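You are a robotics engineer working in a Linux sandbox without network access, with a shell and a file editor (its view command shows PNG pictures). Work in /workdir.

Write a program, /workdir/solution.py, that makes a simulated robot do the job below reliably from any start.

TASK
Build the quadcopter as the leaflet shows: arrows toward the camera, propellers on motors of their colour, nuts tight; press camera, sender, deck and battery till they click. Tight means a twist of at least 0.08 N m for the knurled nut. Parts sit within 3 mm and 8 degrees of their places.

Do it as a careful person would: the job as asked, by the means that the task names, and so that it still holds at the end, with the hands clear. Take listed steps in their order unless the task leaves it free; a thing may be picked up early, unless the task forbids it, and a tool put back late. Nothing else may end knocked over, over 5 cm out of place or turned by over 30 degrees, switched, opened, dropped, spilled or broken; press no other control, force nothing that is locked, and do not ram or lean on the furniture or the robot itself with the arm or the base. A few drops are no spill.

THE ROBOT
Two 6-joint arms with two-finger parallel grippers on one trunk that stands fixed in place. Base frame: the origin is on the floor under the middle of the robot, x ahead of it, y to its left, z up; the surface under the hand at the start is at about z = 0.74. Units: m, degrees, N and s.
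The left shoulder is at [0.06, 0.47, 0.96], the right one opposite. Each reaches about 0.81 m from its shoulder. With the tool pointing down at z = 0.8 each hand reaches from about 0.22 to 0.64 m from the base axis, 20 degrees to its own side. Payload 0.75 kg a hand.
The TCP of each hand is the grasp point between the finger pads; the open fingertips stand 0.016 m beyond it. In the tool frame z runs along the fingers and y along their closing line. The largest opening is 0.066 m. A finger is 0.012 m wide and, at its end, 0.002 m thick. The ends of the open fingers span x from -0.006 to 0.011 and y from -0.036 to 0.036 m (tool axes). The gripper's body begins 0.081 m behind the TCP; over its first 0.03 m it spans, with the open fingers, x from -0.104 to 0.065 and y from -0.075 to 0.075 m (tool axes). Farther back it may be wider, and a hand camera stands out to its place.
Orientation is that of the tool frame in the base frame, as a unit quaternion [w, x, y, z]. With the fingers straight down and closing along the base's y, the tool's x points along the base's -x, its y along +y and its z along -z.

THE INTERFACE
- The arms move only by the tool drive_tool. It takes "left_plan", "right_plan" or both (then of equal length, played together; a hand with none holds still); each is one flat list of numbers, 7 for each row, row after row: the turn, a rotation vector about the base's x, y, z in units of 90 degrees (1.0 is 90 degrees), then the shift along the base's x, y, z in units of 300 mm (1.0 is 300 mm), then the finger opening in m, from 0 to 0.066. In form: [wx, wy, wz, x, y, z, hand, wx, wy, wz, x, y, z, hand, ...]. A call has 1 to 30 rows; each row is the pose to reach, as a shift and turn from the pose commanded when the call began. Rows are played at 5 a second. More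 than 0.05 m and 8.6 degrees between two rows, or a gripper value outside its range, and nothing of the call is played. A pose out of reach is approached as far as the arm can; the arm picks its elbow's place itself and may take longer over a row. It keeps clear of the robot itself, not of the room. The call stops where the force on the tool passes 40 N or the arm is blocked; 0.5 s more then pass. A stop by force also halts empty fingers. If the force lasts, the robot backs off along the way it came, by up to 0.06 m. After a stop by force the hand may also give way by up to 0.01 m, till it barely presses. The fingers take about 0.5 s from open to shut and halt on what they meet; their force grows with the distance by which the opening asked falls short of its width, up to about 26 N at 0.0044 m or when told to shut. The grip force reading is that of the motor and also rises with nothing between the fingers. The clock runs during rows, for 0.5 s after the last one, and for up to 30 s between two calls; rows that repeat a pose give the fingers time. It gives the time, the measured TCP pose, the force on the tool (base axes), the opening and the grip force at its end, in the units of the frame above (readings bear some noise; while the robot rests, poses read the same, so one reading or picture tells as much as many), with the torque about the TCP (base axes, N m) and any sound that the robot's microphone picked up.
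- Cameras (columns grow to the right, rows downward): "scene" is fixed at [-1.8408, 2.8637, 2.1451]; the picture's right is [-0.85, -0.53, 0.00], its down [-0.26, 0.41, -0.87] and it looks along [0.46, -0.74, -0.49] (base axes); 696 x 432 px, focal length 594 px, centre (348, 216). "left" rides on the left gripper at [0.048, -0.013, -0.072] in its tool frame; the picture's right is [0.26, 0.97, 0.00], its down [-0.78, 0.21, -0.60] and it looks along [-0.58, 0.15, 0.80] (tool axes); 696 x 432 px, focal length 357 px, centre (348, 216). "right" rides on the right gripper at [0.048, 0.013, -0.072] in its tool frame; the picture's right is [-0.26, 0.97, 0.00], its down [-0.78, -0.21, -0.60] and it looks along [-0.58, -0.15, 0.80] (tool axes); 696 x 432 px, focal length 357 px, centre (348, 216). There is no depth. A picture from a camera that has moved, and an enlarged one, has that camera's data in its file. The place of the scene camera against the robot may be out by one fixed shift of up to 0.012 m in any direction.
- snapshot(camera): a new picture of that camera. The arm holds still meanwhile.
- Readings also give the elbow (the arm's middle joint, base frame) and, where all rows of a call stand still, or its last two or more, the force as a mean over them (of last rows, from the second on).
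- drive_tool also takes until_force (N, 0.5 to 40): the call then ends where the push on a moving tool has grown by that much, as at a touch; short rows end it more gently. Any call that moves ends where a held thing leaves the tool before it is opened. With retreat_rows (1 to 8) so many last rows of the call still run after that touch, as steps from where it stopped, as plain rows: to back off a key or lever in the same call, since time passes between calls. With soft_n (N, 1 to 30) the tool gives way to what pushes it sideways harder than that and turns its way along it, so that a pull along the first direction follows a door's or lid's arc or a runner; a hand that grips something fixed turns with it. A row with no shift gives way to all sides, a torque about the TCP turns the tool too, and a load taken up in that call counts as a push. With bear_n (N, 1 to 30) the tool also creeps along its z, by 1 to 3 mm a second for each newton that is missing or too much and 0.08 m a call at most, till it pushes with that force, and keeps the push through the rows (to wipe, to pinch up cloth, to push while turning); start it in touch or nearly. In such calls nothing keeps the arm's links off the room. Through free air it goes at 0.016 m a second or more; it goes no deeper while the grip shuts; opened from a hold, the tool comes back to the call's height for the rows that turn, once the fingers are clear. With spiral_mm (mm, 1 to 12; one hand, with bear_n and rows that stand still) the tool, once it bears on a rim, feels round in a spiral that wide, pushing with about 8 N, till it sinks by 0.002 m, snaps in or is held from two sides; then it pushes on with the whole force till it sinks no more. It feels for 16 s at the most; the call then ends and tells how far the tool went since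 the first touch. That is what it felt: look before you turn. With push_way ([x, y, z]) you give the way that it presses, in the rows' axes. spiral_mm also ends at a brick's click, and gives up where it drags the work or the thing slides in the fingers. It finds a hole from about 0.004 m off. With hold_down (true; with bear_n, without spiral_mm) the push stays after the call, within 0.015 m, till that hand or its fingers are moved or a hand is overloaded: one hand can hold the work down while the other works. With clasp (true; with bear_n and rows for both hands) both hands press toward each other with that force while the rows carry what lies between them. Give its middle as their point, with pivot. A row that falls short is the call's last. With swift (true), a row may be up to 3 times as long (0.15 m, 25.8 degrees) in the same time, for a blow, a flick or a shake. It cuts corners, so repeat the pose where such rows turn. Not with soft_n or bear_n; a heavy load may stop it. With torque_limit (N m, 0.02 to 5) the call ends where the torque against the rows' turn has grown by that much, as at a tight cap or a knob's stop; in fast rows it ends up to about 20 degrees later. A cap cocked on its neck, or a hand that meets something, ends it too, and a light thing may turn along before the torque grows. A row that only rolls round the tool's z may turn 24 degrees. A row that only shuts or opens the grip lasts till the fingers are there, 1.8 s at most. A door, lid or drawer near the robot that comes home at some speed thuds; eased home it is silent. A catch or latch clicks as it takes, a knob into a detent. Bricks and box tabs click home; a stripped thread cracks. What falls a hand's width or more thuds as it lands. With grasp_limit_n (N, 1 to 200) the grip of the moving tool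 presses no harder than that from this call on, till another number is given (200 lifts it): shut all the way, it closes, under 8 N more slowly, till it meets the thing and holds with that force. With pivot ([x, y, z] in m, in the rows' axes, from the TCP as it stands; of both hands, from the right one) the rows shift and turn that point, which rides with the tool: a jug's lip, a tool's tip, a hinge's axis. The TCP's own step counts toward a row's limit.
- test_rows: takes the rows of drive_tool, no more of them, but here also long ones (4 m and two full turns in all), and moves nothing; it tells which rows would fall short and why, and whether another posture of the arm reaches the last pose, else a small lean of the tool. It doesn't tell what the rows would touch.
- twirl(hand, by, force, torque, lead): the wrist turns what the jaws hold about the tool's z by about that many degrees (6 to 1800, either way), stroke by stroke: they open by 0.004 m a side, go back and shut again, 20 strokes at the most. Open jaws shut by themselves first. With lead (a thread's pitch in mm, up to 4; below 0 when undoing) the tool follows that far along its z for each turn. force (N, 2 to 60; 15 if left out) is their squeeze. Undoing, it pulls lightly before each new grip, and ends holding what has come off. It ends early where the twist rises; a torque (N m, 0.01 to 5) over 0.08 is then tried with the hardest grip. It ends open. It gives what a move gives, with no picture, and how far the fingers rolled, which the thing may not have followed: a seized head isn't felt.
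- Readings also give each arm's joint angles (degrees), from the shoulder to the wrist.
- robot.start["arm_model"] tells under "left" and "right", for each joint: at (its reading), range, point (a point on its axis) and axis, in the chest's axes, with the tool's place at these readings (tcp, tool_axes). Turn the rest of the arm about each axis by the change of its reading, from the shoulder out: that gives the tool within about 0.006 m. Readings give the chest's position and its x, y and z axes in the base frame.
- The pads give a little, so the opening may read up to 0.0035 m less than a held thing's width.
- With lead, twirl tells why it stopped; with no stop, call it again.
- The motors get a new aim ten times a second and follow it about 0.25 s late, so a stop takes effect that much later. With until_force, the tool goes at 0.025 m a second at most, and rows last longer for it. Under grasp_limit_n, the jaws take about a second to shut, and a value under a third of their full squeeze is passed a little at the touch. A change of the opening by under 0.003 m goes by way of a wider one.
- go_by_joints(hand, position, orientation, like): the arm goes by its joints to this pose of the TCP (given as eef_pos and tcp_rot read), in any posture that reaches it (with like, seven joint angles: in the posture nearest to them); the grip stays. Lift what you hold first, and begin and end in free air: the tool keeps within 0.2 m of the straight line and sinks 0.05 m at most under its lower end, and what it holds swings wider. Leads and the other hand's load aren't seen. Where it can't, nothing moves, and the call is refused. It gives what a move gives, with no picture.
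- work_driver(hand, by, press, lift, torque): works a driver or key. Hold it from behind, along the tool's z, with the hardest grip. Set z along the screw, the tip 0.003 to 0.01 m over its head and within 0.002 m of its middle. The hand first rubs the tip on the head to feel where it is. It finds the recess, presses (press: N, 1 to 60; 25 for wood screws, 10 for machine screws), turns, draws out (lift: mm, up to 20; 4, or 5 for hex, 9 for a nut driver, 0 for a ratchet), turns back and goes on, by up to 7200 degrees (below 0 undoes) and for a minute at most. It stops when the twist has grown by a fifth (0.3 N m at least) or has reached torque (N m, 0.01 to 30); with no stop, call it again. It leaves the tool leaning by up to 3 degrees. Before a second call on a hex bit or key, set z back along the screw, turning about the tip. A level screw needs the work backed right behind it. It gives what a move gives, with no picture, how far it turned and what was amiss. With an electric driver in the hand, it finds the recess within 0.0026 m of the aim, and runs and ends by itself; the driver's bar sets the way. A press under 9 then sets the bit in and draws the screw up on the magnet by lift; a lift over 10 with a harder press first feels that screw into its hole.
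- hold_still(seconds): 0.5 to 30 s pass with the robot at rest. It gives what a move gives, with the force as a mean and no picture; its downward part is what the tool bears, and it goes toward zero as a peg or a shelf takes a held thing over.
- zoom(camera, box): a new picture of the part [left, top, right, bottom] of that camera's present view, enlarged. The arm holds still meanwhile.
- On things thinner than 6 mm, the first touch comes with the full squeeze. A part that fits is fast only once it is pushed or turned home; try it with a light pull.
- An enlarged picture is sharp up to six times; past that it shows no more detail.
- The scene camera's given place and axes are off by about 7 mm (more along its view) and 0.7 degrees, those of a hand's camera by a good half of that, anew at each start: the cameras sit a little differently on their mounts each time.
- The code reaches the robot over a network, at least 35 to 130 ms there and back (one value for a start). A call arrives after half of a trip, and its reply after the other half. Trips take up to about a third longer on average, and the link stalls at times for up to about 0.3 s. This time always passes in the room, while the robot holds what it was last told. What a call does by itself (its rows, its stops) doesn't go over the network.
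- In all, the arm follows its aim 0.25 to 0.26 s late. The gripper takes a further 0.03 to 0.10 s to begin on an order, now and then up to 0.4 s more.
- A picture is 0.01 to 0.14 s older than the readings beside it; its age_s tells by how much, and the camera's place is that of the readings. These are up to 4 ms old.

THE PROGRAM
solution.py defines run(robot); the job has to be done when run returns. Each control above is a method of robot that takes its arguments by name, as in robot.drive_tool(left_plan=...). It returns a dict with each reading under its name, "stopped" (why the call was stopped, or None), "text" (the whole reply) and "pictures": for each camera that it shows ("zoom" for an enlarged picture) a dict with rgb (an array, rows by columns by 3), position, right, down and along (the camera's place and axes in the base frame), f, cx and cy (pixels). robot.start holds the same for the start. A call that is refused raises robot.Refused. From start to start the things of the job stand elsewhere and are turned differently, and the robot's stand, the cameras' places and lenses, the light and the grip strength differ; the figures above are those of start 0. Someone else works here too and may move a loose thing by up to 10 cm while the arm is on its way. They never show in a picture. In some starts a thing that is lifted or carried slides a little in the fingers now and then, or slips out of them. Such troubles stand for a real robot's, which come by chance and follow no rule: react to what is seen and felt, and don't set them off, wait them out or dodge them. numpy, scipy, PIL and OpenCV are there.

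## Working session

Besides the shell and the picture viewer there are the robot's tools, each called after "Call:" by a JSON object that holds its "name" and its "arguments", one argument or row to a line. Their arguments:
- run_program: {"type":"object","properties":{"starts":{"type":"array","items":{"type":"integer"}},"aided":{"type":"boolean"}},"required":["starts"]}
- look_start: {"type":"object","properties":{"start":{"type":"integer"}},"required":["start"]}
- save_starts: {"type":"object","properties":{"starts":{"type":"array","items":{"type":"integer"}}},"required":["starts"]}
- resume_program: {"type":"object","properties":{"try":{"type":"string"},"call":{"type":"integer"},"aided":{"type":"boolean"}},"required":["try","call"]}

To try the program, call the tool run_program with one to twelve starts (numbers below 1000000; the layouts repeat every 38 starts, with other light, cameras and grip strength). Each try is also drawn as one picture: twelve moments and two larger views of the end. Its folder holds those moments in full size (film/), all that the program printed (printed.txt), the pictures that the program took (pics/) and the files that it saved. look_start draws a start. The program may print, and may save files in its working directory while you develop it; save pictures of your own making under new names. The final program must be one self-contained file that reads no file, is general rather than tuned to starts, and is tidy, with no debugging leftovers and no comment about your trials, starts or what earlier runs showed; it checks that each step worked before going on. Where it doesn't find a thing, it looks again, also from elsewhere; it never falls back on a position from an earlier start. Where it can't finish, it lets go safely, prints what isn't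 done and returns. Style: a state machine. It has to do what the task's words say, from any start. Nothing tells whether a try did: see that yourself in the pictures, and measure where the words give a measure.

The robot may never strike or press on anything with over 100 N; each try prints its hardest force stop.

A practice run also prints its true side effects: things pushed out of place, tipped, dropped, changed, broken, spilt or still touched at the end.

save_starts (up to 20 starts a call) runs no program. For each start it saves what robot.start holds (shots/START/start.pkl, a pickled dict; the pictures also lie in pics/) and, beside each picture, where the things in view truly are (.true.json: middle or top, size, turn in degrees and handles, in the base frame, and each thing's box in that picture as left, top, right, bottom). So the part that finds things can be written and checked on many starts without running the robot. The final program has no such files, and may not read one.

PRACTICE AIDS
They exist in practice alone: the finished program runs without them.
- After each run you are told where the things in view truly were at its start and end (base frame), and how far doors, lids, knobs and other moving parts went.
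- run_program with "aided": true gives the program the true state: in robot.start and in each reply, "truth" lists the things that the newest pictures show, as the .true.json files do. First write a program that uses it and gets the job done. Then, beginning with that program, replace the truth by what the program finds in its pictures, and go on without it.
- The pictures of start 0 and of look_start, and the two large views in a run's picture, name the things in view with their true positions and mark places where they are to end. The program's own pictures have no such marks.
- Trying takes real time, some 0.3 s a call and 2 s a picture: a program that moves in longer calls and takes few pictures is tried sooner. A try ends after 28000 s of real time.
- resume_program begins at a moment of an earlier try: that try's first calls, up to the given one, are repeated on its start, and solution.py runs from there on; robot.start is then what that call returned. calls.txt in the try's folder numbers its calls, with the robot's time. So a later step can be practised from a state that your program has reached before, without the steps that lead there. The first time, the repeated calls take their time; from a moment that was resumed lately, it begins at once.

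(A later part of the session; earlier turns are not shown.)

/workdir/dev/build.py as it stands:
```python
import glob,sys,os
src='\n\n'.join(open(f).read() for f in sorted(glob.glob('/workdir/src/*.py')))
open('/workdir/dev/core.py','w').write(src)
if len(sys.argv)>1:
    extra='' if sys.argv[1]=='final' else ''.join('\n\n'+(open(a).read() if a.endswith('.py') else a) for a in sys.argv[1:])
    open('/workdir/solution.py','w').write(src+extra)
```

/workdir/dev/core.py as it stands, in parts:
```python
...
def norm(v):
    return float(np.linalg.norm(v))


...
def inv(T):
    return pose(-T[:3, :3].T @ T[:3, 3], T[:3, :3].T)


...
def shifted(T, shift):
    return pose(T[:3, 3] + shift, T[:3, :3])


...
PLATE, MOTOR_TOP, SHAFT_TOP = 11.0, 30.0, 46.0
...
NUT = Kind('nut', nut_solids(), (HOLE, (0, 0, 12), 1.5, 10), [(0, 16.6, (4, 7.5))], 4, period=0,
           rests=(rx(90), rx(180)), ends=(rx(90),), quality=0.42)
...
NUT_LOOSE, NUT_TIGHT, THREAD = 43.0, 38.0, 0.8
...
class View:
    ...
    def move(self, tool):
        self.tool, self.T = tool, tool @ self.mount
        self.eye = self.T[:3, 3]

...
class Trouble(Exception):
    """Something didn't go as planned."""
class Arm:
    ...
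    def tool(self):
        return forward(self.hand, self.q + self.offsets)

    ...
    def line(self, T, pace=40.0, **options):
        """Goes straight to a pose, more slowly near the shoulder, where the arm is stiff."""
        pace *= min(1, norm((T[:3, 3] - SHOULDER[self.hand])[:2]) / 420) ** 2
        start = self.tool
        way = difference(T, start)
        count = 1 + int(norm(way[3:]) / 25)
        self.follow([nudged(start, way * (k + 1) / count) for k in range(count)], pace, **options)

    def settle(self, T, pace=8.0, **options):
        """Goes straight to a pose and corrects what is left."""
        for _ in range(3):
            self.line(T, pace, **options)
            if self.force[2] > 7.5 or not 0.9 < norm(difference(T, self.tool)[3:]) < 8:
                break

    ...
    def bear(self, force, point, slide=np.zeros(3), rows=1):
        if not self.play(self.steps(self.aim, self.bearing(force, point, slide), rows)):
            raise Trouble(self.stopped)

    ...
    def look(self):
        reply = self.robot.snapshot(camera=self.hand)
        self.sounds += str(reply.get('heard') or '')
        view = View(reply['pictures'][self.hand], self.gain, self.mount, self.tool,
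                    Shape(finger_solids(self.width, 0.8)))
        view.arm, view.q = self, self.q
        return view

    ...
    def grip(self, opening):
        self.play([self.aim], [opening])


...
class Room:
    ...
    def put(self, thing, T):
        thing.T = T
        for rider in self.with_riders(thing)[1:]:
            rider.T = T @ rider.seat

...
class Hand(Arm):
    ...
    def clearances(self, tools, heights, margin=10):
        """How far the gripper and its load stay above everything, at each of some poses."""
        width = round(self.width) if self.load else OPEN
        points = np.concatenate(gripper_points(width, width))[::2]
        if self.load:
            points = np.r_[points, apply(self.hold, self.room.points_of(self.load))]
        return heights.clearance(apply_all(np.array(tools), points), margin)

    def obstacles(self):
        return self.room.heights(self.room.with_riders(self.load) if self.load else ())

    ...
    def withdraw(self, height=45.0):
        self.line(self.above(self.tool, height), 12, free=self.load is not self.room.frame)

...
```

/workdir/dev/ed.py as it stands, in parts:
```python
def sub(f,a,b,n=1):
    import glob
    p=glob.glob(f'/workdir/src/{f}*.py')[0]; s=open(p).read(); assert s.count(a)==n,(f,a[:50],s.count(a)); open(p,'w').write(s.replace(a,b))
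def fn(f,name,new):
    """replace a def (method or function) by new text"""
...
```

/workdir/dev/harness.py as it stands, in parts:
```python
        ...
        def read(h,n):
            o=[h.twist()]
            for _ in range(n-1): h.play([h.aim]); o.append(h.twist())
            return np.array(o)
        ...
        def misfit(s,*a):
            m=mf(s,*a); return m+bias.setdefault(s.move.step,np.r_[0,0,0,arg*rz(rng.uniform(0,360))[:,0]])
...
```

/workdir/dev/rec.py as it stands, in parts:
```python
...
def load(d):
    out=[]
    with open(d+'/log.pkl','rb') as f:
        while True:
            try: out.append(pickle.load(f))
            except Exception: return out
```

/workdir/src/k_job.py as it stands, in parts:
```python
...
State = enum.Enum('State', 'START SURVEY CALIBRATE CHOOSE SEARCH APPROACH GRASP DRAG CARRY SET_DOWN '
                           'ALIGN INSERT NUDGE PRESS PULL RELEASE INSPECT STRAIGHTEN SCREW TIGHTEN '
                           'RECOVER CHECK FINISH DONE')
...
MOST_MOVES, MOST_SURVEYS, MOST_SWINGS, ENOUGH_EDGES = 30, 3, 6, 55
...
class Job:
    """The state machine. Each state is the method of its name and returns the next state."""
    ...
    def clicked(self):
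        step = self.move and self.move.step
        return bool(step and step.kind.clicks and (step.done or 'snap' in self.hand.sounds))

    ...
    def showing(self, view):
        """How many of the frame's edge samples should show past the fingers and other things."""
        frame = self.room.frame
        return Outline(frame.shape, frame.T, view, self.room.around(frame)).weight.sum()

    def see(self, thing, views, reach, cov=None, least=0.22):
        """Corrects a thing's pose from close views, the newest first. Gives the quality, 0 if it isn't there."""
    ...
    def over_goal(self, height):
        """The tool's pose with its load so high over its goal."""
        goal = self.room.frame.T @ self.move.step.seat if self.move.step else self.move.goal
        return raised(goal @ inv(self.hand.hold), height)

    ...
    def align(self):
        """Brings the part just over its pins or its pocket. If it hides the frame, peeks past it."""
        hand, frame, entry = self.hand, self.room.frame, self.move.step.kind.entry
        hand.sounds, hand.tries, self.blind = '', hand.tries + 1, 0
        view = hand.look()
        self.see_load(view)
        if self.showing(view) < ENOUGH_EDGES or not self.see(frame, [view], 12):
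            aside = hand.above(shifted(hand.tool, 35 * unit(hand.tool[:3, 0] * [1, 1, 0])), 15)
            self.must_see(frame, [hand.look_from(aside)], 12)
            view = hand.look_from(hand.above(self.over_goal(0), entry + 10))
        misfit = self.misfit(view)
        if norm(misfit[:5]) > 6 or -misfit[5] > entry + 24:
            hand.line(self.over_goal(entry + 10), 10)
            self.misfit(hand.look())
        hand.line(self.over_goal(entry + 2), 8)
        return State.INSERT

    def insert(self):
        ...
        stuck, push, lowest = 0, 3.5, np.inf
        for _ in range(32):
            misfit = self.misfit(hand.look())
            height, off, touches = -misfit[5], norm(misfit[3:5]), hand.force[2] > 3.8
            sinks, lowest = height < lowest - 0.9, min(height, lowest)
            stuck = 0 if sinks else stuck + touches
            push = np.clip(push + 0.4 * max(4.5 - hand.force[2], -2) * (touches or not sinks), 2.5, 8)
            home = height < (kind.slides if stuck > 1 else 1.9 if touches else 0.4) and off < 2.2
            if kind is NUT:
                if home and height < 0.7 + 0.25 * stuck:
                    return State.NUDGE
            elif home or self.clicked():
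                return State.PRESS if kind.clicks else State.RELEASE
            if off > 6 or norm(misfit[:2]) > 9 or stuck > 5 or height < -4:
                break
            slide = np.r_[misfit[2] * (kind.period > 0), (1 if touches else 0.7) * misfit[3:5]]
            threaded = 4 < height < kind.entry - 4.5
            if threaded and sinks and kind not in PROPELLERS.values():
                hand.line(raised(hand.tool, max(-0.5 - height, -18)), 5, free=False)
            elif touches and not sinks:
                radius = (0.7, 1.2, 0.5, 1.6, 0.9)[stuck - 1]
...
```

```bash
cd /workdir; cat src/e_arm.py src/j_hand.py; cat dev/harness.py; diff old/src_028/k_job.py src/k_job.py; diff old/src_028/c_shapes.py src/c_shapes.py
```

```text
# ---------------------------------------------------------------------------- one arm

COMPLIANCE = np.array([0.12, 0.141, 0.107, 0.7, 0.45, 0.7])


class Trouble(Exception):
    """Something didn't go as planned."""


class Arm:
    """Drives one arm by its joints, against their sag, friction and zero offsets."""

    def __init__(self, robot, hand):
        self.robot, self.hand = robot, hand
        self.offsets, self.mount, self.gain = np.zeros(6), nominal_mount(hand), np.ones(3)
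        self.bias = np.zeros(6)
        self.opening, self.sounds, self.aim_known = OPEN, '', False
        self.read(robot.start)
        self.aim = self.q.copy()

    def read(self, reply):
        hand = self.hand
        q = np.array(reply[hand + '_joint angles'])[[0, 1, 3, 4, 5, 6]] * JOINT_SIGN[hand]
        place = forward(hand, q)[:3, 3]
        J = jacobian(hand, q, place)[3:]
        miss = 1e3 * np.array(reply[hand + '_eef_pos']) - place
        self.q = q + J.T @ np.linalg.solve(J @ J.T + 12 * np.eye(3), miss)
        self.width = 1e3 * reply[hand + '_width']
        self.force = np.array(reply[hand + '_contact_force'])
        self.torque = np.array(reply[hand + '_wrist_torque'])
        self.stopped = reply['stopped'] or ''
        self.sounds += str(reply.get('heard') or '')

    @property
    def tool(self):
        return forward(self.hand, self.q + self.offsets)

    @property
    def pressed(self):
        """Whether the force is more than the joints' friction, which shows most along a stretched arm."""
        return norm(self.force * [0.6, 0.6, 1]) > 10

    def joints_for(self, T):
        return inverse(self.hand, T) - self.offsets

    def reaches(self, T, bend=24.0):
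        """Whether a pose, or each of a stack, is within reach with room to spare."""
        q = self.joints_for(T)
        return ((q > JOINT_LOW) & (q < JOINT_HIGH)).all(-1) & (q[..., 2] > bend)

    def aim_for(self, q, step):
        """The aim that brings the joints to q by this step."""
        sag, band = slack(self.hand, q)
        return q - sag - self.bias + band * np.clip(step / [0.1, 0.15, 0.4, 0.2, 0.2, 0.4], -1, 1)

    def play(self, aims, openings=None, **options):
        """Plays joint aims as rows; False if the call was stopped."""
        openings = [self.opening] * len(aims) if openings is None else openings
        for first in range(0, len(aims), 30):
            start, rows = forward(self.hand, self.aim), []
            for aim, opening in list(zip(aims, openings))[first:first + 30]:
                step = difference(forward(self.hand, aim), start)
                rows += [*step[:3] / 90, *step[3:] / 300, min(opening, OPEN) / 1e3]
                self.aim, self.opening = aim, opening
            self.read(self.robot.drive_tool(**{self.hand + '_plan': [float(v) for v in rows]},
                                            **options))
            if self.stopped:
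                self.aim, self.aim_known = self.aim_for(self.q, np.zeros(6)), False
                return False
        return True

    def steps(self, a, b, least=1):
        """Aims from a to b, each within one row's reach of the last."""
        for count in itertools.count(least):
            aims = np.linspace(a, b, count + 1)
            poses = [forward(self.hand, aim) for aim in aims]
            gaps = np.array([difference(*pair) for pair in zip(poses, poses[1:])]).reshape(-1, 2, 3)
            if (np.linalg.norm(gaps, axis=2) < [8.2, 47]).all() and np.abs(b - a).max() < 20 * count:
                return list(aims[1:])

    def follow(self, poses, pace=40.0, opening=None, free=True):
        """Goes through tool poses at pace mm a row. A free move also teaches the joints' bias."""
        aims, last = [self.aim], self.q
        for q in self.joints_for(np.array(poses)):
            if not (np.abs(q) < 174).all():
                raise Trouble('a pose is out of reach')
            shift = norm(forward(self.hand, q)[:3, 3] - forward(self.hand, last)[:3, 3])
            aims += self.steps(aims[-1], self.aim_for(q, q - last), 1 + int(shift / pace))
            last = q
        if not self.play(aims[1:], None if opening is None else [opening] * len(aims)):
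            raise Trouble(self.stopped)
        if norm(poses[-1][:3, 3] - self.tool[:3, 3]) > 9 and self.pressed:
            raise Trouble('something is in the way of the hand')
        if free and self.force[2] < 6:
            self.bias = self.bias + (0.3 if shift < 30 else 0.1) * np.clip(self.q - last, -0.6, 0.6)

    def line(self, T, pace=40.0, **options):
        """Goes straight to a pose, more slowly near the shoulder, where the arm is stiff."""
        pace *= min(1, norm((T[:3, 3] - SHOULDER[self.hand])[:2]) / 420) ** 2
        start = self.tool
        way = difference(T, start)
        count = 1 + int(norm(way[3:]) / 25)
        self.follow([nudged(start, way * (k + 1) / count) for k in range(count)], pace, **options)

    def settle(self, T, pace=8.0, **options):
        """Goes straight to a pose and corrects what is left."""
        for _ in range(3):
            self.line(T, pace, **options)
            if self.force[2] > 7.5 or not 0.9 < norm(difference(T, self.tool)[3:]) < 8:
                break

    def roll(self, angle, opening, **options):
        """Sets the fingers, then turns the last joint to an angle. The others are eased lest they creep."""
        if opening != self.opening:
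            eased = np.r_[self.aim_for(self.q, np.zeros(6))[:5], self.aim[5]]
            self.play([eased, eased], [self.opening, opening])
        aims = np.linspace(self.aim, [*self.aim[:5], angle], 2 + int(abs(angle - self.aim[5]) / 23))
        self.play(list(aims[1:]), **options)

    def twist(self):
        """The torque against a rising last joint."""
        return -self.torque @ self.tool[:3, 2]

    def bearing(self, force, point, slide, before=np.zeros(3)):
        """The aim that presses a point straight down from here, while the wrist alone turns it
        by slide[0] degrees and shifts it by slide[1:], coming from the slide before."""
        J = jacobian(self.hand, self.q + self.offsets, point)
        wrist = np.linalg.solve(J[2:5, 3:].T @ J[2:5, 3:] + 0.03 * np.eye(3), J[2:5, 3:].T)
        aim = self.aim_for(self.q + np.r_[0, 0, 0, wrist @ slide],
                           np.r_[0, 0.15 * force, 0, wrist @ (slide - before)])
        return aim - force * np.degrees(J[5]) / 1e3 * COMPLIANCE

    def bear(self, force, point, slide=np.zeros(3), rows=1):
        if not self.play(self.steps(self.aim, self.bearing(force, point, slide), rows)):
            raise Trouble(self.stopped)

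    def tap(self, force, point, slides):
        """Eases a point, slides it and presses it down again, once for each slide."""
        aims = [self.bearing(push, point, slide, before)
                for before, slide in zip([np.zeros(3), *slides], slides)
                for push in (-0.4, -0.4, force, force)]
        if not self.play(aims):
            raise Trouble(self.stopped)

    def jump(self, T):
        """Goes to a pose in free air by the robot's own joint move, which also resets the aim."""
        q = self.joints_for(T)
        self.bias = np.zeros(6)
        aim = self.aim_for(q, q - self.q)
        T = forward(self.hand, aim)
        turned = np.roll(Rotation.from_matrix(T[:3, :3]).as_quat(), 1)
        self.read(self.robot.go_by_joints(hand=self.hand, position=(T[:3, 3] / 1e3).tolist(),
                                          orientation=turned.tolist()))
        self.aim, self.aim_known = aim, not self.stopped

    def look(self):
        reply = self.robot.snapshot(camera=self.hand)
        self.sounds += str(reply.get('heard') or '')
        view = View(reply['pictures'][self.hand], self.gain, self.mount, self.tool,
                    Shape(finger_solids(self.width, 0.8)))
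        view.arm, view.q = self, self.q
        return view

    def placed(self, view):
        """Puts an earlier view where it was taken, by what is now known of the arm."""
        view.mount = self.mount
        view.move(forward(self.hand, view.q + self.offsets))
        return view

    def grip(self, opening):
        self.play([self.aim], [opening])
# ---------------------------------------------------------------------------- a hand in the room

class Hand(Arm):
    """An arm that finds its way through the room and knows what it holds, and how."""

    def __init__(self, robot, hand, room):
        super().__init__(robot, hand)
        self.room, self.load, self.hold, self.held_width = room, None, None, 0.0
        self.tries = 0
        self.rest = pose([300, 470 * SIDE[hand], 1020], ry(180))

    @property
    def dropped(self):
        return self.load is not None and (
            'left the tool' in self.stopped or self.width < 0.6 * self.held_width)

    def play(self, aims, openings=None, **options):
        done = super().play(aims, openings, **options)
        if self.load:
            self.room.put(self.load, self.tool @ self.hold)
        if self.dropped:
            raise Trouble(f'the {self.load.kind.name} slipped out of the fingers')
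        return done

    def clearances(self, tools, heights, margin=10):
        """How far the gripper and its load stay above everything, at each of some poses."""
        width = round(self.width) if self.load else OPEN
        points = np.concatenate(gripper_points(width, width))[::2]
        if self.load:
            points = np.r_[points, apply(self.hold, self.room.points_of(self.load))]
        return heights.clearance(apply_all(np.array(tools), points), margin)

    def obstacles(self):
        return self.room.heights(self.room.with_riders(self.load) if self.load else ())

    def within_reach(self, T, inward=0.0):
        """A pose drawn toward the shoulder by so much, or as far as it takes to reach it."""
        toward = unit((SHOULDER[self.hand] - T[:3, 3]) * [1, 1, 0])
        poses = np.array([shifted(T, toward * (inward + more)) for more in range(0, 90, 3)])
        return poses[(self.joints_for(poses)[:, 2] > 22).argmax()]

    def above(self, T, least):
        """The lowest free pose that is at least so high over T."""
        poses = [raised(T, least + more) for more in range(0, 80, 5)]
        free = self.clearances(poses, self.obstacles(), 6) > 7
        return self.within_reach(poses[free.argmax()])

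    def travel(self, T, opening=None):
        """Goes to a pose in free air by the lowest way that clears everything."""
        if not self.aim_known:
            self.jump(self.within_reach(raised(self.tool, 15)))
        heights, ends, best = self.obstacles(), (self.tool, T), (-np.inf, [T])
        first, last = np.minimum(self.clearances(ends, heights) - 3, 16)
        low = min(end[2, 3] for end in ends)
        for lift, inward in sorted(itertools.product(range(0, 300, 12), (0, 50, 130)), key=sum):
            turns = [self.within_reach(raised(end, max(0, low + lift - end[2, 3])), inward) for end in ends]
            q = self.joints_for(np.array([ends[0], *turns, T]))
            if not np.isfinite(q).all():
                continue
            spare = min(self.clearances([forward(self.hand, between + self.offsets) for between in
                                         np.linspace(a, b, 3 + int(norm((b - a) * [2, 2, 2, 1, 1, 0.5]) / 4))],
                                        heights).min() - wanted
                        for a, b, wanted in zip(q, q[1:], (first, 16, last)))
            if spare > best[0]:
                best = spare, [way for way, end in zip(turns, ends) if norm(way - end) > 3] + [T]
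            if spare >= 0:
                break
        self.follow(best[1], 15 if self.load is self.room.frame else 40, opening, free=False)

    def withdraw(self, height=45.0):
        self.line(self.above(self.tool, height), 12, free=self.load is not self.room.frame)

    def let_go(self):
        """Lowers the load on to whatever is under it and leaves it there."""
        with contextlib.suppress(Trouble):
            self.line(raised(self.tool, -self.clearances([self.tool], self.obstacles(), 0)[0]), 6, free=False)
        self.load = None
        self.grip(self.width + 8)
        self.withdraw()

    def park(self):
        if norm(self.tool - self.rest) > 25:
            self.travel(self.rest, None if self.load else OPEN)

    def viewpoints(self, point, distance, count):
        """Free poses that show a point from different sides and with different rolls of the wrist."""
        angles = np.array(list(itertools.product(range(-180, 180, 10), range(-35, 41, 5))))
        sight = self.mount[:3, 3] + distance * unit([-0.54, 0.14 * SIDE[self.hand], 0.83])
        poses = np.array([pose(point, rz(yaw) @ ry(180 - pitch)) for yaw, pitch in angles]) @ pose(-sight)
        good = self.reaches(poses) & (self.clearances(poses, self.obstacles(), 20) > 40)
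        good &= poses[:, 0, 3] - 100 * poses[:, 0, 2] > 240
        rolls = self.joints_for(poses)[:, 5]
        for k, roll in enumerate(np.linspace(-125, 125, count) * (1 if self.q[5] < 0 else -1)):
            if good.any():
                misfit = np.abs(rolls - roll) + 1.5 * np.abs(angles[:, 1] - (-30, 10)[k % 2])
                best = np.where(good, misfit, np.inf).argmin()
                good &= np.abs(angles - angles[best]).sum(1) > 20
                yield poses[best]

    def look_from(self, T):
        self.travel(T, None if self.load else OPEN)
        return self.look()
# MODES={start:('flip',[names])|('drop',n)|('bias',mm)}
import os
def PATCH(job,robot):
    start=int(os.getcwd().split('start')[-1]); mode,arg=MODES.get(start,(None,None)); rng=np.random.default_rng(start); room,P=job.room,job.planner; K={k.name:k for k in KIT}
    def states(st):
        while st not in(State.CHOOSE,State.FINISH):
            try: st=getattr(job,st.name.lower())()
            except (Trouble,robot.Refused) as t: print(f'{st.name}: {t}'); st=State.RECOVER if st is not State.RECOVER else State.CHOOSE
            if st is State.SURVEY and room.trays: break
    def do(m): job.move=m; job.views=[]; job.take_over(); states(State.CARRY if job.hand.load else State.APPROACH)
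    def find(part,fallback=None):
        if fallback is not None: part.T=fallback
        job.lose(part); before=list(room.parts); n=robot._n
        pickle.dump(dict(n=n,kind=part.kind.name,T=part.T,ground=room.ground[::4,::4],bare=room.bare[::4,::4],F=room.frame.T,trays=[t.T for t in room.trays],parts=[(t.kind.name,t.T,t.seat) for t in room.parts]),open(f'lost{n:04d}.pkl','wb'))
        states(State.SEARCH); job.lost=None
        new=[p for p in room.parts if p not in before and p.kind is part.kind]
        print('FOUND',part.kind.name,[(p.middle.round().tolist(),p.T[2,:3].round(1).tolist()) for p in new],'expected',None if fallback is None else fallback[2,:3].round(1).tolist())
        if fallback is not None and (not new or part.kind.rest(new[0].T) is not part.kind.rest(fallback) or norm(new[0].middle-part.middle)>40):
            room.parts[:]=before+[part]; return part
        return new[0] if new else None
    def flip():
        states(State.START)
        seq={'nut':[rx(90),rx(180)],'camera':[rx(-90),[ry(90),ry(180)][start%2]],'battery':[rx(90),[ry(90),ry(180)][start%2]],'deck':[rx(101)],'power board':[rx(101)],'flight board':[rx(101)],'standoff':[rx(90)],'sender':[ry(90)]}
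        for name in arg:
            kind=K[name]; part=min(room.loose(kind),key=lambda p:p.T[0,3]); ends=kind.ends
            for target in seq[name]:
                for _ in range(4):
                    kind.ends=[target]+([target@rz(a) for a in(90,180,270)] if 'board' in name else []); h=room.heights([part]); goals=P.spots(part,h,kind.ends)
                    m=P.transfer(part,goals,h,grasps=kind.turnovers(kind.rest(part.T))); kind.ends=ends
                    if not m: print('NO TUMBLE',name); break
                    job.lost=None; do(m); arrived=norm(part.T-m.goal)<12
                    if not arrived and job.lost: part=find(part) or part
                    if arrived and m.index<len(goals):
                        T=part.T
                        if -0.5<m.goal[2,2]<-0.1:
                            T=m.goal; c=apply(T,kind.shape.corners); foot=c[c[:,2].argmin()]; T=pose(foot,swing(T[:3,2],-UP))@pose(-foot)@T; T=raised(T,foot[2]-apply(T,kind.shape.corners)[:,2].min())
                        part=find(part,T); break
            print('RIGHTING',name)
            for _ in range(6):
                if kind.rest(part.T)[2,2]>0.9: break
                h=room.heights([part]); m=P.righting(part) or P.transfer(part,P.spots(part,h,[np.eye(3)]),h)
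                if not m: print('NO RIGHTING',name); break
                job.lost=None; do(m)
                if job.lost: part=find(part)
                if not part: break
            print('END',name,part and part.T[2,:3].round(1).tolist())
        job.finish()
    def drop():
        states(State.START); kinds=[NUT,NUT,NUT,CAMERA,FLIGHT_BOARD,POWER_BOARD,DECK,BATTERY,SPACER,PROPELLERS[BLUE],PROPELLERS[GREEN],SENDER,STANDOFF,STANDOFF]; used=[]
        def carry():
            hand=job.hand; print(f'#{robot._n} carry 0s'); robot.tag='carry'; play=Arm.play
            def play2(s,aims,openings=None,**kw):
                k=int(rng.integers(1,len(aims))); return play(s,aims[:k+3],[0]*k+[OPEN]*3,**kw)
            goal=hand.above(job.over_goal(0),24); Arm.play=play2
            try: hand.travel(goal)
            except Trouble: pass
            Arm.play=play; hand.load=None; hand.stopped=''; return State.CHOOSE
        job.carry=carry
        for i in rng.permutation(len(kinds))[:arg]:
            kind=kinds[i]; steps=[s for s in job.steps if s.kind is kind]; parts=[p for p in room.loose(kind) if p not in used]
            if not parts: continue
            part=parts[0]; m=P.transfer(part,np.array([room.frame.T@s.seat for s in steps]),room.heights([part])) or P.clearing(part)
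            if m: do(m); used.append(find(part))
        job.finish()
    if mode=='nuts':
        cal,fin,chk=Job.calibrate,Job.finished,Job.check; late=[]; tested=[]
        def calibrate(s):
            r=cal(s)
            for st in s.steps: st.done=st.kind is not NUT and 'prop' not in st.kind.name
            for st,a in zip([st for st in s.steps if 'prop' in st.kind.name],arg): st.seat=st.seat@pose(R=rz(a))
            return r
        def read(h,n):
            o=[h.twist()]
            for _ in range(n-1): h.play([h.aim]); o.append(h.twist())
            return np.array(o)
        def finished(s,st):
            fin(s,st); h=s.hand
            if 'prop' in st.kind.name and abs(yaw_of(st.seat))>1:
                if abs(yaw_of(st.seat))<20: s.swung+=[st.part]*MOST_SWINGS; late.append(1)
                st.seat=pose(st.seat[:3,3])
            if st.kind is NUT and len(tested)<3:
                tested.append(1); tw=Arm.twist; Arm.twist=lambda s:-s.torque@s.tool[:3,2]
                a=read(h,5); b=[]
                for _ in range(4): h.read(robot.hold_still(seconds=2)); b.append(h.twist())
                print('   NOTE hold',*(100*a).round().astype(int),'|',*(100*np.array(b)).round().astype(int))
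                h.grip(30); s.must_see(s.room.frame,[h.look()],4); h.settle(s.on_nut(st.part,2)@pose(R=rz(50))); h.grip(0); o=[]; q0=h.q[5]
                for k in range(12): h.roll(h.aim[5]-(1.2 if k<8 else 4),0); t=read(h,4).mean(); o.append(f'{h.q[5]-q0:.0f}:{100*t:.0f}')
                print('   NOTE undo',*o); Arm.twist=tw
        def check(s):
            if late: s.swung=[]; late.clear()
            return chk(s)
        Job.calibrate,Job.finished,Job.check=calibrate,finished,check
    elif mode=='depth':
        cal,gr=Job.calibrate,Job.grasp; errs=list(arg)
        def calibrate(s):
            r=cal(s)
            for st in s.steps: st.done=st.kind is not NUT
            return r
        def grasp(s):
            r=gr(s); h=s.hand
            if s.move.step and errs:
                d=h.load.middle-(h.tool@h.mount)[:3,3]; e=errs.pop(0); print('   NOTE error',e); h.hold=inv(h.tool)@shifted(h.load.T,-d/d[2]*e)
            return r
        def screw(s): s.finished(s.loose_nut()); return State.CHOOSE
        Job.calibrate,Job.grasp,Job.screw,Job.check=calibrate,grasp,screw,lambda s:State.FINISH
    elif mode=='bias':
        mf=Job.misfit; bias={}
        def misfit(s,*a):
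            m=mf(s,*a); return m+bias.setdefault(s.move.step,np.r_[0,0,0,arg*rz(rng.uniform(0,360))[:,0]])
        Job.misfit=misfit
    elif mode: job.run=dict(flip=flip,drop=drop)[mode]
4c4
<                            'ALIGN INSERT PRESS PULL RELEASE INSPECT STRAIGHTEN SCREW TIGHTEN '
---
>                            'ALIGN INSERT NUDGE PRESS PULL RELEASE INSPECT STRAIGHTEN SCREW TIGHTEN '
393,394c393
<             view = hand.look()
<             misfit = self.misfit(view)
---
>             misfit = self.misfit(hand.look())
401,403c400,402
<                 across = norm(np.cross(misfit[3:], unit(hand.load.middle - view.eye)))
<                 home &= height < 0.7 + 0.25 * stuck and across < 1.1 + 0.2 * stuck
<             if home or self.clicked():
---
>                 if home and height < 0.7 + 0.25 * stuck:
>                     return State.NUDGE
>             elif home or self.clicked():
417a417,430
> 
>     def nudge(self):
>         """Pushes a nut to both sides. If it gives, it only stands on the top of its shaft,
>         and that tells how far from the camera it truly is."""
>         hand, misfits = self.hand, []
>         for aside in (3, -3):
>             hand.tap(3, hand.load.T[:3, 3], [np.r_[0, aside * hand.tool[:2, 1]]])
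>             view = hand.look()
>             misfits.append(self.misfit(view))
>         if norm((misfits[0] - misfits[1])[3:5]) < 1.2:
>             return State.RELEASE
>         sight, too_low = hand.load.middle - view.eye, SHAFT_TOP - NUT_LOOSE + misfits[0][5]
>         hand.hold = inv(hand.tool) @ shifted(hand.load.T, sight / sight[2] * too_low)
>         raise Trouble('the nut is not on its shaft')
46c46
< PLATE, MOTOR_TOP = 11.0, 30.0
---
> PLATE, MOTOR_TOP, SHAFT_TOP = 11.0, 30.0, 46.0
75c75
<                    rod(x, y, 13, 28.4, MOTOR_TOP, colour), rod(x, y, 2.4, MOTOR_TOP, 46, METAL)]
---
>                    rod(x, y, 13, 28.4, MOTOR_TOP, colour), rod(x, y, 2.4, MOTOR_TOP, SHAFT_TOP, METAL)]
```

```bash
cd /workdir; grep -n -i "nut\|entry\|slides" src/c_shapes.py | head -50; sed -n 40,100p src/c_shapes.py; cat dev/ed.py
```

```text
151:def nut_solids():
180:    entry: how far above its seat it meets the first pin or wall.
181:    slides: from how far above its seat it slides home by itself or is pressed home.
190:    def __init__(self, name, solids, mark, holds, entry=0, slides=2.0, period=360, reversible=False,
195:        self.entry, self.slides, self.period, self.twins = entry, slides, period, twins
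282:NUT = Kind('nut', nut_solids(), (HOLE, (0, 0, 12), 1.5, 10), [(0, 16.6, (4, 7.5))], 4, period=0,
288:       PROPELLERS[GREEN]: 2, SENDER: 1, STANDOFF: 4, NUT: 4, CAMERA: 1}
290:NUT_LOOSE, NUT_TIGHT, THREAD = 43.0, 38.0, 0.8
311:            *[Step(NUT, x, y, NUT_LOOSE) for x, y in MOTORS], Step(BATTERY, 0, 0, 42)]
    return fingers((0, 4, 9, 15), 3.5), fingers((22, 30, 40, 52, 66, 80), 9), np.array(body)


# ---------------------------------------------------------------------------- the kit

CORNERS = ((-1, -1), (1, -1), (1, 1), (-1, 1))
PLATE, MOTOR_TOP, SHAFT_TOP = 11.0, 30.0, 46.0
STACK_PINS = [(15.25 * i, 15.25 * j) for i, j in CORNERS]
DECK_PINS = [(17.0 * i, 46.0 * j) for i, j in CORNERS]
MOTORS = [(82.0 * i, 82.0 * j) for i, j in CORNERS]
FEET = np.array([(x, y, 0) for x, y in MOTORS])
MOTOR_COLOURS = (BLUE, GREEN, BLUE, GREEN)


def fence(y, half_x, half_y, wall, low, high, material):
    return [solid for i in (-1, 1) for solid in (
        box(i * (half_x + wall / 2), y, wall / 2, half_y, low, high, material),
        box(0, y + i * (half_y + wall / 2), half_x + wall, wall / 2, low, high, material))]


def carbon(outline, low, high, T=np.eye(4)):
    """A carbon plate: its sides mirror the table, so only its top face is traced."""
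    return [prism(outline, high - 0.1, high, DARK, T=T),
            prism(outline, low, high - 0.1, METAL, False, T)]


def frame_solids(colours):
    half = [(15, -77), (23.9, -52), (23.9, 52), (16, 76)]
    solids = carbon(half + [(-x, y) for x, y in half], 6, PLATE)
    for (x, y), colour in zip(MOTORS, colours):
        solids += carbon([(20, 6.9), (20, -6.9), (105, -6.9), (105, 6.9)], 6, 10.8,
                         pose(R=rz(np.degrees(np.arctan2(y, x)))))
        solids += [rod(x, y, 7, 0, 6, METAL, False),
                   rod(x, y, 15.3, 10.7, 10.8, DARK), rod(x, y, 15.3, 6, 10.7, METAL, False),
                   rod(x, y, 13.9, 10.8, 26.4, METAL, False), rod(x, y, 13.9, 26.4, 28.9, colour),
                   rod(x, y, 13, 28.4, MOTOR_TOP, colour), rod(x, y, 2.4, MOTOR_TOP, SHAFT_TOP, METAL)]
        solids += [box(9, 0, 2.47, 2.08, 29.6, MOTOR_TOP + 0.02, DARK,
                       T=pose([x, y, 0], rz(60 * k))) for k in range(6)]
    solids += [rod(x, y, 1.45, PLATE, 30.7, METAL) for x, y in STACK_PINS]
    solids += [rod(x, y, 1.95, PLATE, 44, METAL) for x, y in DECK_PINS]
    solids += fence(-64, 9.95, 8.45, 2.4, PLATE, 14.8, ORANGE)
    solids += [box(11.55 * i, -64, 0.8, 7.9, 14.6, 18.8, ORANGE) for i in (-1, 1)]
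    solids += fence(64, 12.45, 7.45, 2.1, PLATE, 15.9, GREY)
    return solids + arrow(-40.75, -33.9, -28.7, 5.5, 1.95, PLATE)


def grommets(material):
    return [solid for x, y in STACK_PINS
            for solid in (rod(x, y, 3.1, 0, 5.65, material), hole(x, y, 1.7, 0), hole(x, y, 1.7, 5.65))]


def power_board_solids():
    solids = [box(0, 0, 21.95, 20.95, 1.9, 3.55, RED), box(0, 0, 11.55, 13.85, 3.55, 4.9, RED),
              box(0, 0, 12, 12, 0.1, 1.9, DARK)]
    for i in (-1, 1):
        solids.append(box(5 * i, 18.1, 3.05, 2.65, 3.3, 3.65, METAL))
        solids += [box(17.5 * i, 7 * k, 2.3, 2.7, 0.9, 4.6, DARK) for k in (-1, 0, 1)]
    return solids + grommets(DARK) + arrow(-9.3, -0.87, 5.6, 6.7, 2.4, 4.9)


def flight_board_solids():
def sub(f,a,b,n=1):
    import glob
    p=glob.glob(f'/workdir/src/{f}*.py')[0]; s=open(p).read(); assert s.count(a)==n,(f,a[:50],s.count(a)); open(p,'w').write(s.replace(a,b))
def fn(f,name,new):
    """replace a def (method or function) by new text"""
    import glob,re
    p=glob.glob(f'/workdir/src/{f}*.py')[0]; L=open(p).read().split('\n'); I=[i for i,l in enumerate(L) if re.match(rf'\s*(def|class) {name}\b',l)]; assert len(I)==1,(name,I)
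    i=I[0]; ind=len(L[i])-len(L[i].lstrip()); j=i+1
    while j<len(L) and (not L[j].strip() or len(L[j])-len(L[j].lstrip())>ind): j+=1
    while not L[j-1].strip(): j-=1
    open(p,'w').write('\n'.join(L[:i]+(new.strip('\n').split('\n') if new else [])+L[j+(not new)*(1+(ind==0)):]))
```

```bash
cd /workdir; cat dev/dbg.py | head -120; cat dev/t_ins.py | head -40
```

```text
import sys,time,pickle,traceback
sys.path.insert(0,'/workdir/dev')
from rec import Rec
np.set_printoptions(precision=1,suppress=True,linewidth=170)
def run(robot):
    robot=Rec(robot); real=sys.stdout; sys.stdout=open('out.txt','w',buffering=1); t0=time.time(); fits=open('fits.pkl','wb'); job=Job(robot); cur=[None]; G=globals()
    def wrap(name):
        f=getattr(Job,name)
        def g(s):
            robot.tag=name; m=s.move
            if name=='approach' or name=='carry' and cur[0]=='choose':
                print(f"MOVE {m.thing.kind.name} {m.hand.hand} cost {m.cost:.1f} tilt",*[round(180-tilt_of(T@m.grasp.T)) for T in(m.start,m.goal)],'gaps',m.start_gap,m.goal_gap,'from',m.start[:3,3],'to',m.goal[:3,3],'seat' if m.step else 'drag' if m.dragged else 'spot')
            if name=='choose': pickle.dump(dict(n=robot._n,ground=s.room.ground[::4,::4],bare=s.room.bare[::4,::4],edge=s.room.edge,F=s.room.frame.T,trays=[t.T for t in s.room.trays],parts=[(t.kind.name,t.T,t.seat) for t in s.room.parts],done=[x.done for x in s.steps],arms={h.hand:(h.offsets,h.mount,h.gain) for h in s.hands}),open(f'state{robot._n:04d}.pkl','wb'))
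            print(f'#{robot._n} {name} {time.time()-t0:.0f}s'); cur[0]=name
            r=f(s)
            if name=='tighten': print('   NOTE twist',*TW,s.hand.sounds); TW.clear()
            if name in('insert','press','pull'): print('   sounds',s.hand.sounds,'F',s.hand.force,'tq',s.hand.torque.round(2).tolist())
            if name=='calibrate': print('   offsets',*[h.offsets for h in s.hands],np.array(s.calibration.trusts),'missing',[k.name for k in KIT if s.room.missing(k)])
            return r
        setattr(Job,name,g)
    for st in State:
        if st.name!='DONE': wrap(st.name.lower())
    pl=Arm.placed
    def pl2(s,v):
        v=pl(s,v); pickle.dump(dict(view=v.n,hand=s.hand,tool=v.tool,q=v.q,mount=s.mount,gain=s.gain,width=v.width,f=v.f,tag=cur[0]),fits); return v
    Arm.placed=pl2
    look=Arm.look
    def look2(s):
        v=look(s); v.n=robot._n-1; v.width=s.width; pickle.dump(dict(view=v.n,hand=s.hand,tool=v.tool,q=s.q,mount=s.mount,gain=s.gain,width=s.width,f=v.f,tag=cur[0]),fits); return v
    Arm.look=look2
    loc=G['locate']; names={k.shape:k.name for k in [*KIT,*FRAMES]}
    def locate2(shape,guesses,views,cov,reach,others=(),**kw):
        f=loc(shape,guesses,views,cov,reach,others,**kw); names[job.room.frame.shape]='frame'; nm=names.get(shape)
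        if reach==2: return f
        pickle.dump(dict(fit=nm,views=[v.n for v in views],T=f.T,guess=guesses[0],cov=cov,reach=reach,q=f.quality,support=f.support,others=[(names.get(a),T) for a,T in others if a in names],tag=cur[0]),fits); fits.flush()
        print(f'     {views[0].n} {nm} q{f.quality:.2f} s{f.support:.0f}',difference(f.T,guesses[0])); return f
    G['locate']=locate2
    mf=Job.misfit
    def misfit2(s,*a):
        m=mf(s,*a); print('   MISFIT',s.hand.load.kind.name,m,'F',s.hand.force,s.hand.sounds); pickle.dump(dict(misfit=m,kind=s.hand.load.kind.name,n=robot._n-1,tool=s.hand.tool,hand=s.hand.hand,tag=cur[0],hold=s.hand.hold),fits); return m
    Job.misfit=misfit2
    tw=Arm.twist
    TW=[]
    def tw2(s): t=tw(s); TW.append(f'{100*t:.0f}'+f'(w{s.width:.1f})'*int(abs(s.width-14.8)>.5)); return t
    sb=Job.see_blades
    def sb2(s,v):
        sb(s,v)
        if s.room.blades(): print('   blades',*[f'{yaw_of(b.seat):.1f}' for b in s.room.blades()])
    Job.see_blades=sb2
    Arm.twist=tw2
    if 'PATCH' in G: PATCH(job,robot)
    try: job.run()
    except Exception: traceback.print_exc(file=sys.stdout); print('CRASH',file=real)
    print('left',sum(not s.done for s in job.steps),f'{time.time()-t0:.0f}s cpu {time.process_time():.0f}',file=real)
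"""t_ins.py kind run...: per insert: height/cross(signed)/side at touches"""
from rp import *
for d in sorted(sum([glob.glob(f'/workdir/runs/{x}*') for x in sys.argv[2:]],[])):
    V={};M=[];last={}
    with open(d+'/fits.pkl','rb') as f:
        while True:
            try: e=pickle.load(f)
            except Exception: break
            if 'view' in e: V[e['view']]=e
            elif 'misfit' in e and sys.argv[1] in e['kind']: M.append(e)
    lines=[];n0=-9;tag=None
    for k,e in enumerate(M):
        if e['tag']=='align' and tag!='align': lines.append(f"{d[-7:]} {e['n']}:")
        tag=e['tag']
        if tag!='insert': continue
        v=V[e['n']]; eye=(v['tool']@v['mount'])[:3,3]; p=(e['tool']@e['hold'])[:3,3]; s=unit(p+6*UP-eye); m=e['misfit']
        side=unit(np.cross(s,UP)); up=np.cross(side,s)
        end=k+1==len(M) or M[k+1]['tag']!='insert'
        if -m[5]<KINDS[e['kind']].entry+0.5 or end: lines[-1]+=f" {-m[5]:.1f}"+(f"({m[3:]@up:.1f},{m[3:]@side:.1f},t{norm(m[:2]):.0f})" if end else '')
    print('\n'.join(l[:150] for l in lines))
```

```bash
cd /workdir; grep -h "^[A-Z_]*: " runs/02[678]_start*/out.txt | sed 's/[0-9.]\+/N/g' | sort | uniq -c | sort -rn | head -40; sed -n 148,160p src/c_shapes.py; grep -n "def expected" -A22 src/h_room.py
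```

```text
     22 TIGHTEN: the nut does not get tight
     14 SET_DOWN: something is in the way of the hand
     10 APPROACH: the nut is not where it was
      8 INSERT: the sender does not go in
      5 GRASP: the nut is not where it was
      3 APPROACH: the spacer is not where it was
      2 INSERT: the green propeller does not go in
      2 GRASP: the fingers did not get round the frame
      1 SET_DOWN: stopped in row N (right hand): the force on the tool passed its limit at N N (the readings are from after the stop); the commanded pose is now the measured one
      1 PULL: the sender does not click
      1 INSPECT: the nut is not where it was
      1 INSERT: the flight board does not go in
      1 INSERT: the battery does not go in
      1 GRASP: the fingers did not get round the nut
      1 GRASP: the camera is not where it was
      1 GRASP: stopped in row N (right hand): the force on the tool passed its limit at N N (the readings are from after the stop); the commanded pose is now the measured one
      1 GRASP: something is in the way of the hand
      1 CARRY: the flight board slipped out of the fingers
      1 APPROACH: the frame is not where it was
      1 ALIGN: the frame is not where it was
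    return [rod(0, 0, 4.77, 0, 28, ANODISED), hole(0, 0, 2.17, 28), hole(0, 0, 2.17, 0)]


def nut_solids():
    return [rod(0, 0, 8.32, 2, 11.99, METAL), rod(0, 0, 7.5, 0.01, 2, METAL), rod(0, 0, 7, 0, 12, STEEL, False),
            hole(0, 0, 2.43, 12), hole(0, 0, 2.43, 0)]


TRAY = np.array([130.0, 150.0])
RIM = Shape(fence(0, *TRAY - 3.2, 3.2, 0, 14, GREY) + [box(0, 0, *TRAY - 3, 0, 4, GREY, False)])
TRAY_OUTLINE = Shape([box(0, 0, *TRAY - 1.5, 2.4, 13.8, GREY)])
ELECTRONICS_RESTS = Shape([*[box(x, 54, 3, 30, 4, 11, GREY) for x in (-87, -63)],
                           *[box(70, y, 10, 10, 4, 11, GREY) for y in (-95, -25, 45)],
205:    def expected(self, thing, reach, view):
206-        """The pose at which to look for a thing and its covariance. Low things stand on the floor.
207-        The more the tool leans, the less well its pose is known."""
208-        doubt = 2.5 * ramp(180 - tilt_of(view.tool), 20, 50)
209-        if thing is self.frame:
210-            return on_table(thing.T), spread(0.3, 0.5 + reach / 3, reach, 0.8)
211-        lift = apply(thing.T, thing.shape.corners)[:, 2].min() - self.floor(thing.middle)
212-        lean = 5 if thing.kind.slant(thing.T) > 6 else thing.kind.lean
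213-        if lift < 3.5 and lean < 1:
214-            return raised(thing.T, -0.3 - lift), spread(0.4 + doubt / 2, 8, 10, 0.25 + doubt)
215-        return thing.T, spread(lean + 0.3 + doubt / 2, 8, 10, 2 + doubt / 2)
216-
217-    def see_trays(self, view):
218-        """Corrects the places of the trays, which slide easily."""
219-        for tray in self.trays[:2]:
220-            fit = refine(TRAY_OUTLINE, tray.T, [view], tray.T, spread(0.02, 0.5, 2, 0.1),
221-                         self.around(tray), rounds=((12, 6, 2), (3, 1.2, 0.8)))
222-            if fit.quality > 0.4 and fit.support > 60:
223-                tray.T = on_table(fit.T)
224-        self.trays[2].T = self.trays[0].T
225-
226-    def heights(self, without=()):
227-        return Heights(self.ground, [thing for thing in self.things() if thing not in without])
```

```bash
cd /workdir; for f in runs/02[678]_start*/out.txt; do grep -B1 "INSERT: the" $f | grep -v "^--" | sed "s|^|${f:5:13} |" ; done | cut -c1-150 | head -40; grep -n "Kind(" -A1 src/c_shapes.py | cut -c1-170 | head -40
```

```text
027_start116/    MISFIT flight board [ -3.3  -1.9   0.5  -0.2   4.  -11. ] F [  8.1 -12.1   6.3] 
027_start116/ INSERT: the flight board does not go in
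027_start124/    MISFIT battery [ -1.3  -4.2  -0.4  -4.2   1.8 -10.1] F [ 3.2 -3.5  9.1] 
027_start124/ INSERT: the battery does not go in
027_start130/    MISFIT sender [ 0.2  0.6 -0.3  0.5 -0.1 -6.2] F [-5.9 -4.6  4.5] 
027_start130/ INSERT: the sender does not go in
027_start130/    MISFIT sender [-0.8  0.3  0.2 -0.1  0.8 -5.1] F [0.9 0.3 6.3] 
027_start130/ INSERT: the sender does not go in
027_start130/    MISFIT sender [-0.3 -0.9  0.6  0.7  1.2 -5.2] F [-8.  -7.   4.3] 
027_start130/ INSERT: the sender does not go in
027_start130/    MISFIT sender [-2.1 -3.4 -0.4  0.8 -3.2 -4.6] F [-7.6 -6.8  6.1] 
027_start130/ INSERT: the sender does not go in
027_start130/    MISFIT sender [ 2.3  0.2 -0.2 -0.3 -0.9 -5.3] F [3.2 3.5 6.6] 
027_start130/ INSERT: the sender does not go in
027_start130/    MISFIT sender [-1.4 -5.5 -0.2 -0.2  0.5 -3.6] F [-0.5  0.2  6. ] 
027_start130/ INSERT: the sender does not go in
027_start130/    MISFIT sender [-0.6 -0.8 -0.1 -0.3  1.5 -3.5] F [ 4.2  5.  10.2] 
027_start130/ INSERT: the sender does not go in
027_start130/    MISFIT sender [-0.8 -1.2  0.2 -0.3  2.1 -3.7] F [0.4 0.6 5.7] 
027_start130/ INSERT: the sender does not go in
028_start152/    MISFIT green propeller [ -2.1   1.3   0.2   0.4  -0.  -11.9] F [-1.4 -1.2  8.4] 
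028_start152/ INSERT: the green propeller does not go in
028_start152/    MISFIT green propeller [ -1.   -0.2   0.   -1.3   0.4 -11.5] F [ 0.8 -1.   4. ] 
028_start152/ INSERT: the green propeller does not go in
255:FRAMES = [Kind('frame', frame_solids(colours), (ORANGE, (0, -64, 15), 12, 45), [(90, 47.8, (5,))],
256-               quality=0.33) for colours in (MOTOR_COLOURS, MOTOR_COLOURS[::-1])]
--
259:POWER_BOARD = Kind('power board', power_board_solids(), (RED, (0, 0, 4), 30, 62),
260-                   [(90, 43.9, (-0.3,)), (0, 41.9, (-0.3,))], 21, 5.5, twins=QUARTERS,
--
262:SPACER = Kind('spacer', spacer_solids(), (ORANGE, (0, 0, 3), 30, 60), [(0, 38, (1.5,))], 15.4, 5.5,
263-              period=90)
264:FLIGHT_BOARD = Kind('flight board', flight_board_solids(), (BLUE, (0, 0, 3), 25, 56),
265-                    [(90, 37.9, (-0.3,)), (0, 37.9, (-0.3,))], 10.4, 5.5, twins=QUARTERS,
--
267:CAMERA = Kind('camera', camera_solids(), (WHITE, (0, 0, 10), 3, 24), [(90, 18.9, (12, 15.5))], 7.8,
268-              rests=(rx(-90), ry(90), ry(-90), ry(180)), ends=(rx(-90),), clicks=True, quality=0.33,
--
270:SENDER = Kind('sender', sender_solids(), (RED, (0, 0, 40), 7, 24),
271-              [(90, 24, (8, 11)), (0, 13.8, (8, 11))], 4.9, period=180, rests=(rx(90), ry(90)),
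--
273:STANDOFF = Kind('standoff', standoff_solids(), (PURPLE, (0, 0, 14), 7, 60),
274-                [(0, 9.6, (18, 22))], 35, 8, period=0, reversible=True, rests=(rx(90),),
--
276:DECK = Kind('deck', deck_solids(), (ORANGE, (0, 0, 8), 65, 105), [(90, 41.8, (6, 8.5))], 7,
277-            period=180, rests=(rx(180),), ends=TOPPLING[:1], lean=5, clicks=True,
--
279:PROPELLERS = {colour: Kind(name + ' propeller', propeller_solids(colour),
280-                           (colour, (0, 0, 4), 105, 145), [(0, 13.7, (3,))], 17, 10, period=180)
--
282:NUT = Kind('nut', nut_solids(), (HOLE, (0, 0, 12), 1.5, 10), [(0, 16.6, (4, 7.5))], 4, period=0,
283-           rests=(rx(90), rx(180)), ends=(rx(90),), quality=0.42)
284:BATTERY = Kind('battery', battery_solids(), (YELLOW, (0, 0, 15), 36, 115), [(90, 34.4, (16, 21))],
285-               9, period=180, rests=(rx(90), ry(90), ry(180)), ends=(rx(90),), lean=2, clicks=True,
```

```bash
cd /workdir/dev; cat > /tmp/e1.py <<'EOF'
import sys; sys.path.insert(0,'/workdir/dev')
from ed import *
sub('k_job',"""'ALIGN INSERT NUDGE PRESS PULL RELEASE INSPECT STRAIGHTEN SCREW TIGHTEN '
                           'RECOVER CHECK""","""'ALIGN FEEL INSERT PRESS PULL RELEASE INSPECT STRAIGHTEN SCREW TIGHTEN '
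                           'RECOVER BACK_OUT CHECK""")
fn('k_job','nudge','')
sub('k_job',"""            if kind is NUT:
                if home and height < 0.7 + 0.25 * stuck:
                    return State.NUDGE
            elif home or self.clicked():
""","""            if kind is NUT:
                home &= height < 0.9 + 0.2 * stuck
            if home or self.clicked():
""")
sub('k_job',"""        hand.line(self.over_goal(entry + 2), 8)
        return State.INSERT
""","""        if hand.load.kind is NUT:
            return State.FEEL
        hand.line(self.over_goal(entry + 2), 8)
        return State.INSERT

    def feel(self):
        \"\"\"Stands a nut off centre on the top of its shaft, which tells how far from the camera it is.\"\"\"
        hand, top = self.hand, SHAFT_TOP - NUT_LOOSE
        aside = 4 * hand.tool[:3, 1]
        hand.settle(shifted(self.over_goal(top + 5), aside))
        self.misfit(hand.look())
        hand.line(shifted(self.over_goal(top - 2), aside), 3, free=False)
        for push in (4, 4.5, 5, 6):
            hand.bear(push, hand.load.T[:3, 3])
            if hand.force[2] > 3.8:
                break
        view = hand.look()
        too_low, sight = top + self.misfit(view)[5], hand.load.middle - view.eye
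        if abs(too_low) < 4.5:
            hand.hold = inv(hand.tool) @ shifted(hand.load.T, sight / sight[2] * too_low)
        hand.line(shifted(self.over_goal(top + 4), aside), 4)
        hand.line(self.over_goal(top + 3), 4)
        return State.INSERT
""")
sub('k_job',"""        hand = self.hand
        if not hand.load:
            hand.grip(hand.width + 8)
        if hand.pressed or hand.clearances([hand.tool], hand.obstacles())[0] < 12:
            hand.withdraw(15)
        return State.CHOOSE
""","""        hand, step = self.hand, self.move and self.move.step
        if not hand.load:
            hand.grip(hand.width + 8)
        elif step and (np.abs(self.over_goal(0) - hand.tool)[:3, 3] < [5, 5, step.kind.entry]).all():
            return State.BACK_OUT
        if hand.pressed or hand.clearances([hand.tool], hand.obstacles())[0] < 12:
            hand.withdraw(15)
        return State.CHOOSE

    def back_out(self):
        \"\"\"Lifts a part that went in only some way. If the frame comes with it, sets both down again.\"\"\"
        hand, frame = self.hand, self.room.frame
        hand.bear(1, hand.load.T[:3, 3])
        down, standing = hand.tool, frame.T
        hand.withdraw(15)
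        view = hand.look()
        if self.showing(view) < ENOUGH_EDGES or self.see(frame, [view], 5) and norm(frame.T - standing) < 5:
            return State.CHOOSE
        self.room.put(frame, standing)
        hand.line(down, 3, free=False)
        return State.RELEASE
""")
EOF
python /tmp/e1.py; sed -n '/def insert/,/def press/p' ../src/k_job.py | tail -8; python - <<'EOF'
import re
p='/workdir/dev/harness.py'; s=open(p).read()
s=s.replace("""        Job.calibrate,Job.grasp,Job.screw,Job.check=calibrate,grasp,screw,lambda s:State.FINISH
""","""        Job.calibrate,Job.grasp,Job.screw,Job.check=calibrate,grasp,screw,lambda s:State.FINISH
        ins=Job.insert; count=[0]
        def insert(s):
            r=ins(s); count[0]+=1
            if count[0]==4: raise Trouble('forced')
            return r
        Job.insert=insert
""")
open(p,'w').write(s)
EOF
python build.py dbg.py harness.py "MODES={167:('depth',[-2.5,2.5,0,0]),177:('depth',[2,-2,0,-1]),189:('depth',[0,0,-3,1]),164:('depth',[0,0,0,0])}"
```

```text
                radius = (0.7, 1.2, 0.5, 1.6, 0.9)[stuck - 1]
                ring = [np.r_[0, radius * rz(60 * k + 30 * stuck)[:2, 0]] for k in range(6)]
                hand.tap(push, hand.load.T[:3, 3], slide + np.array(ring + [np.zeros(3)]))
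            else:
                hand.bear(push + threaded, hand.load.T[:3, 3], slide)
        raise Trouble(f'the {kind.name} does not go in')

    def press(self):
```

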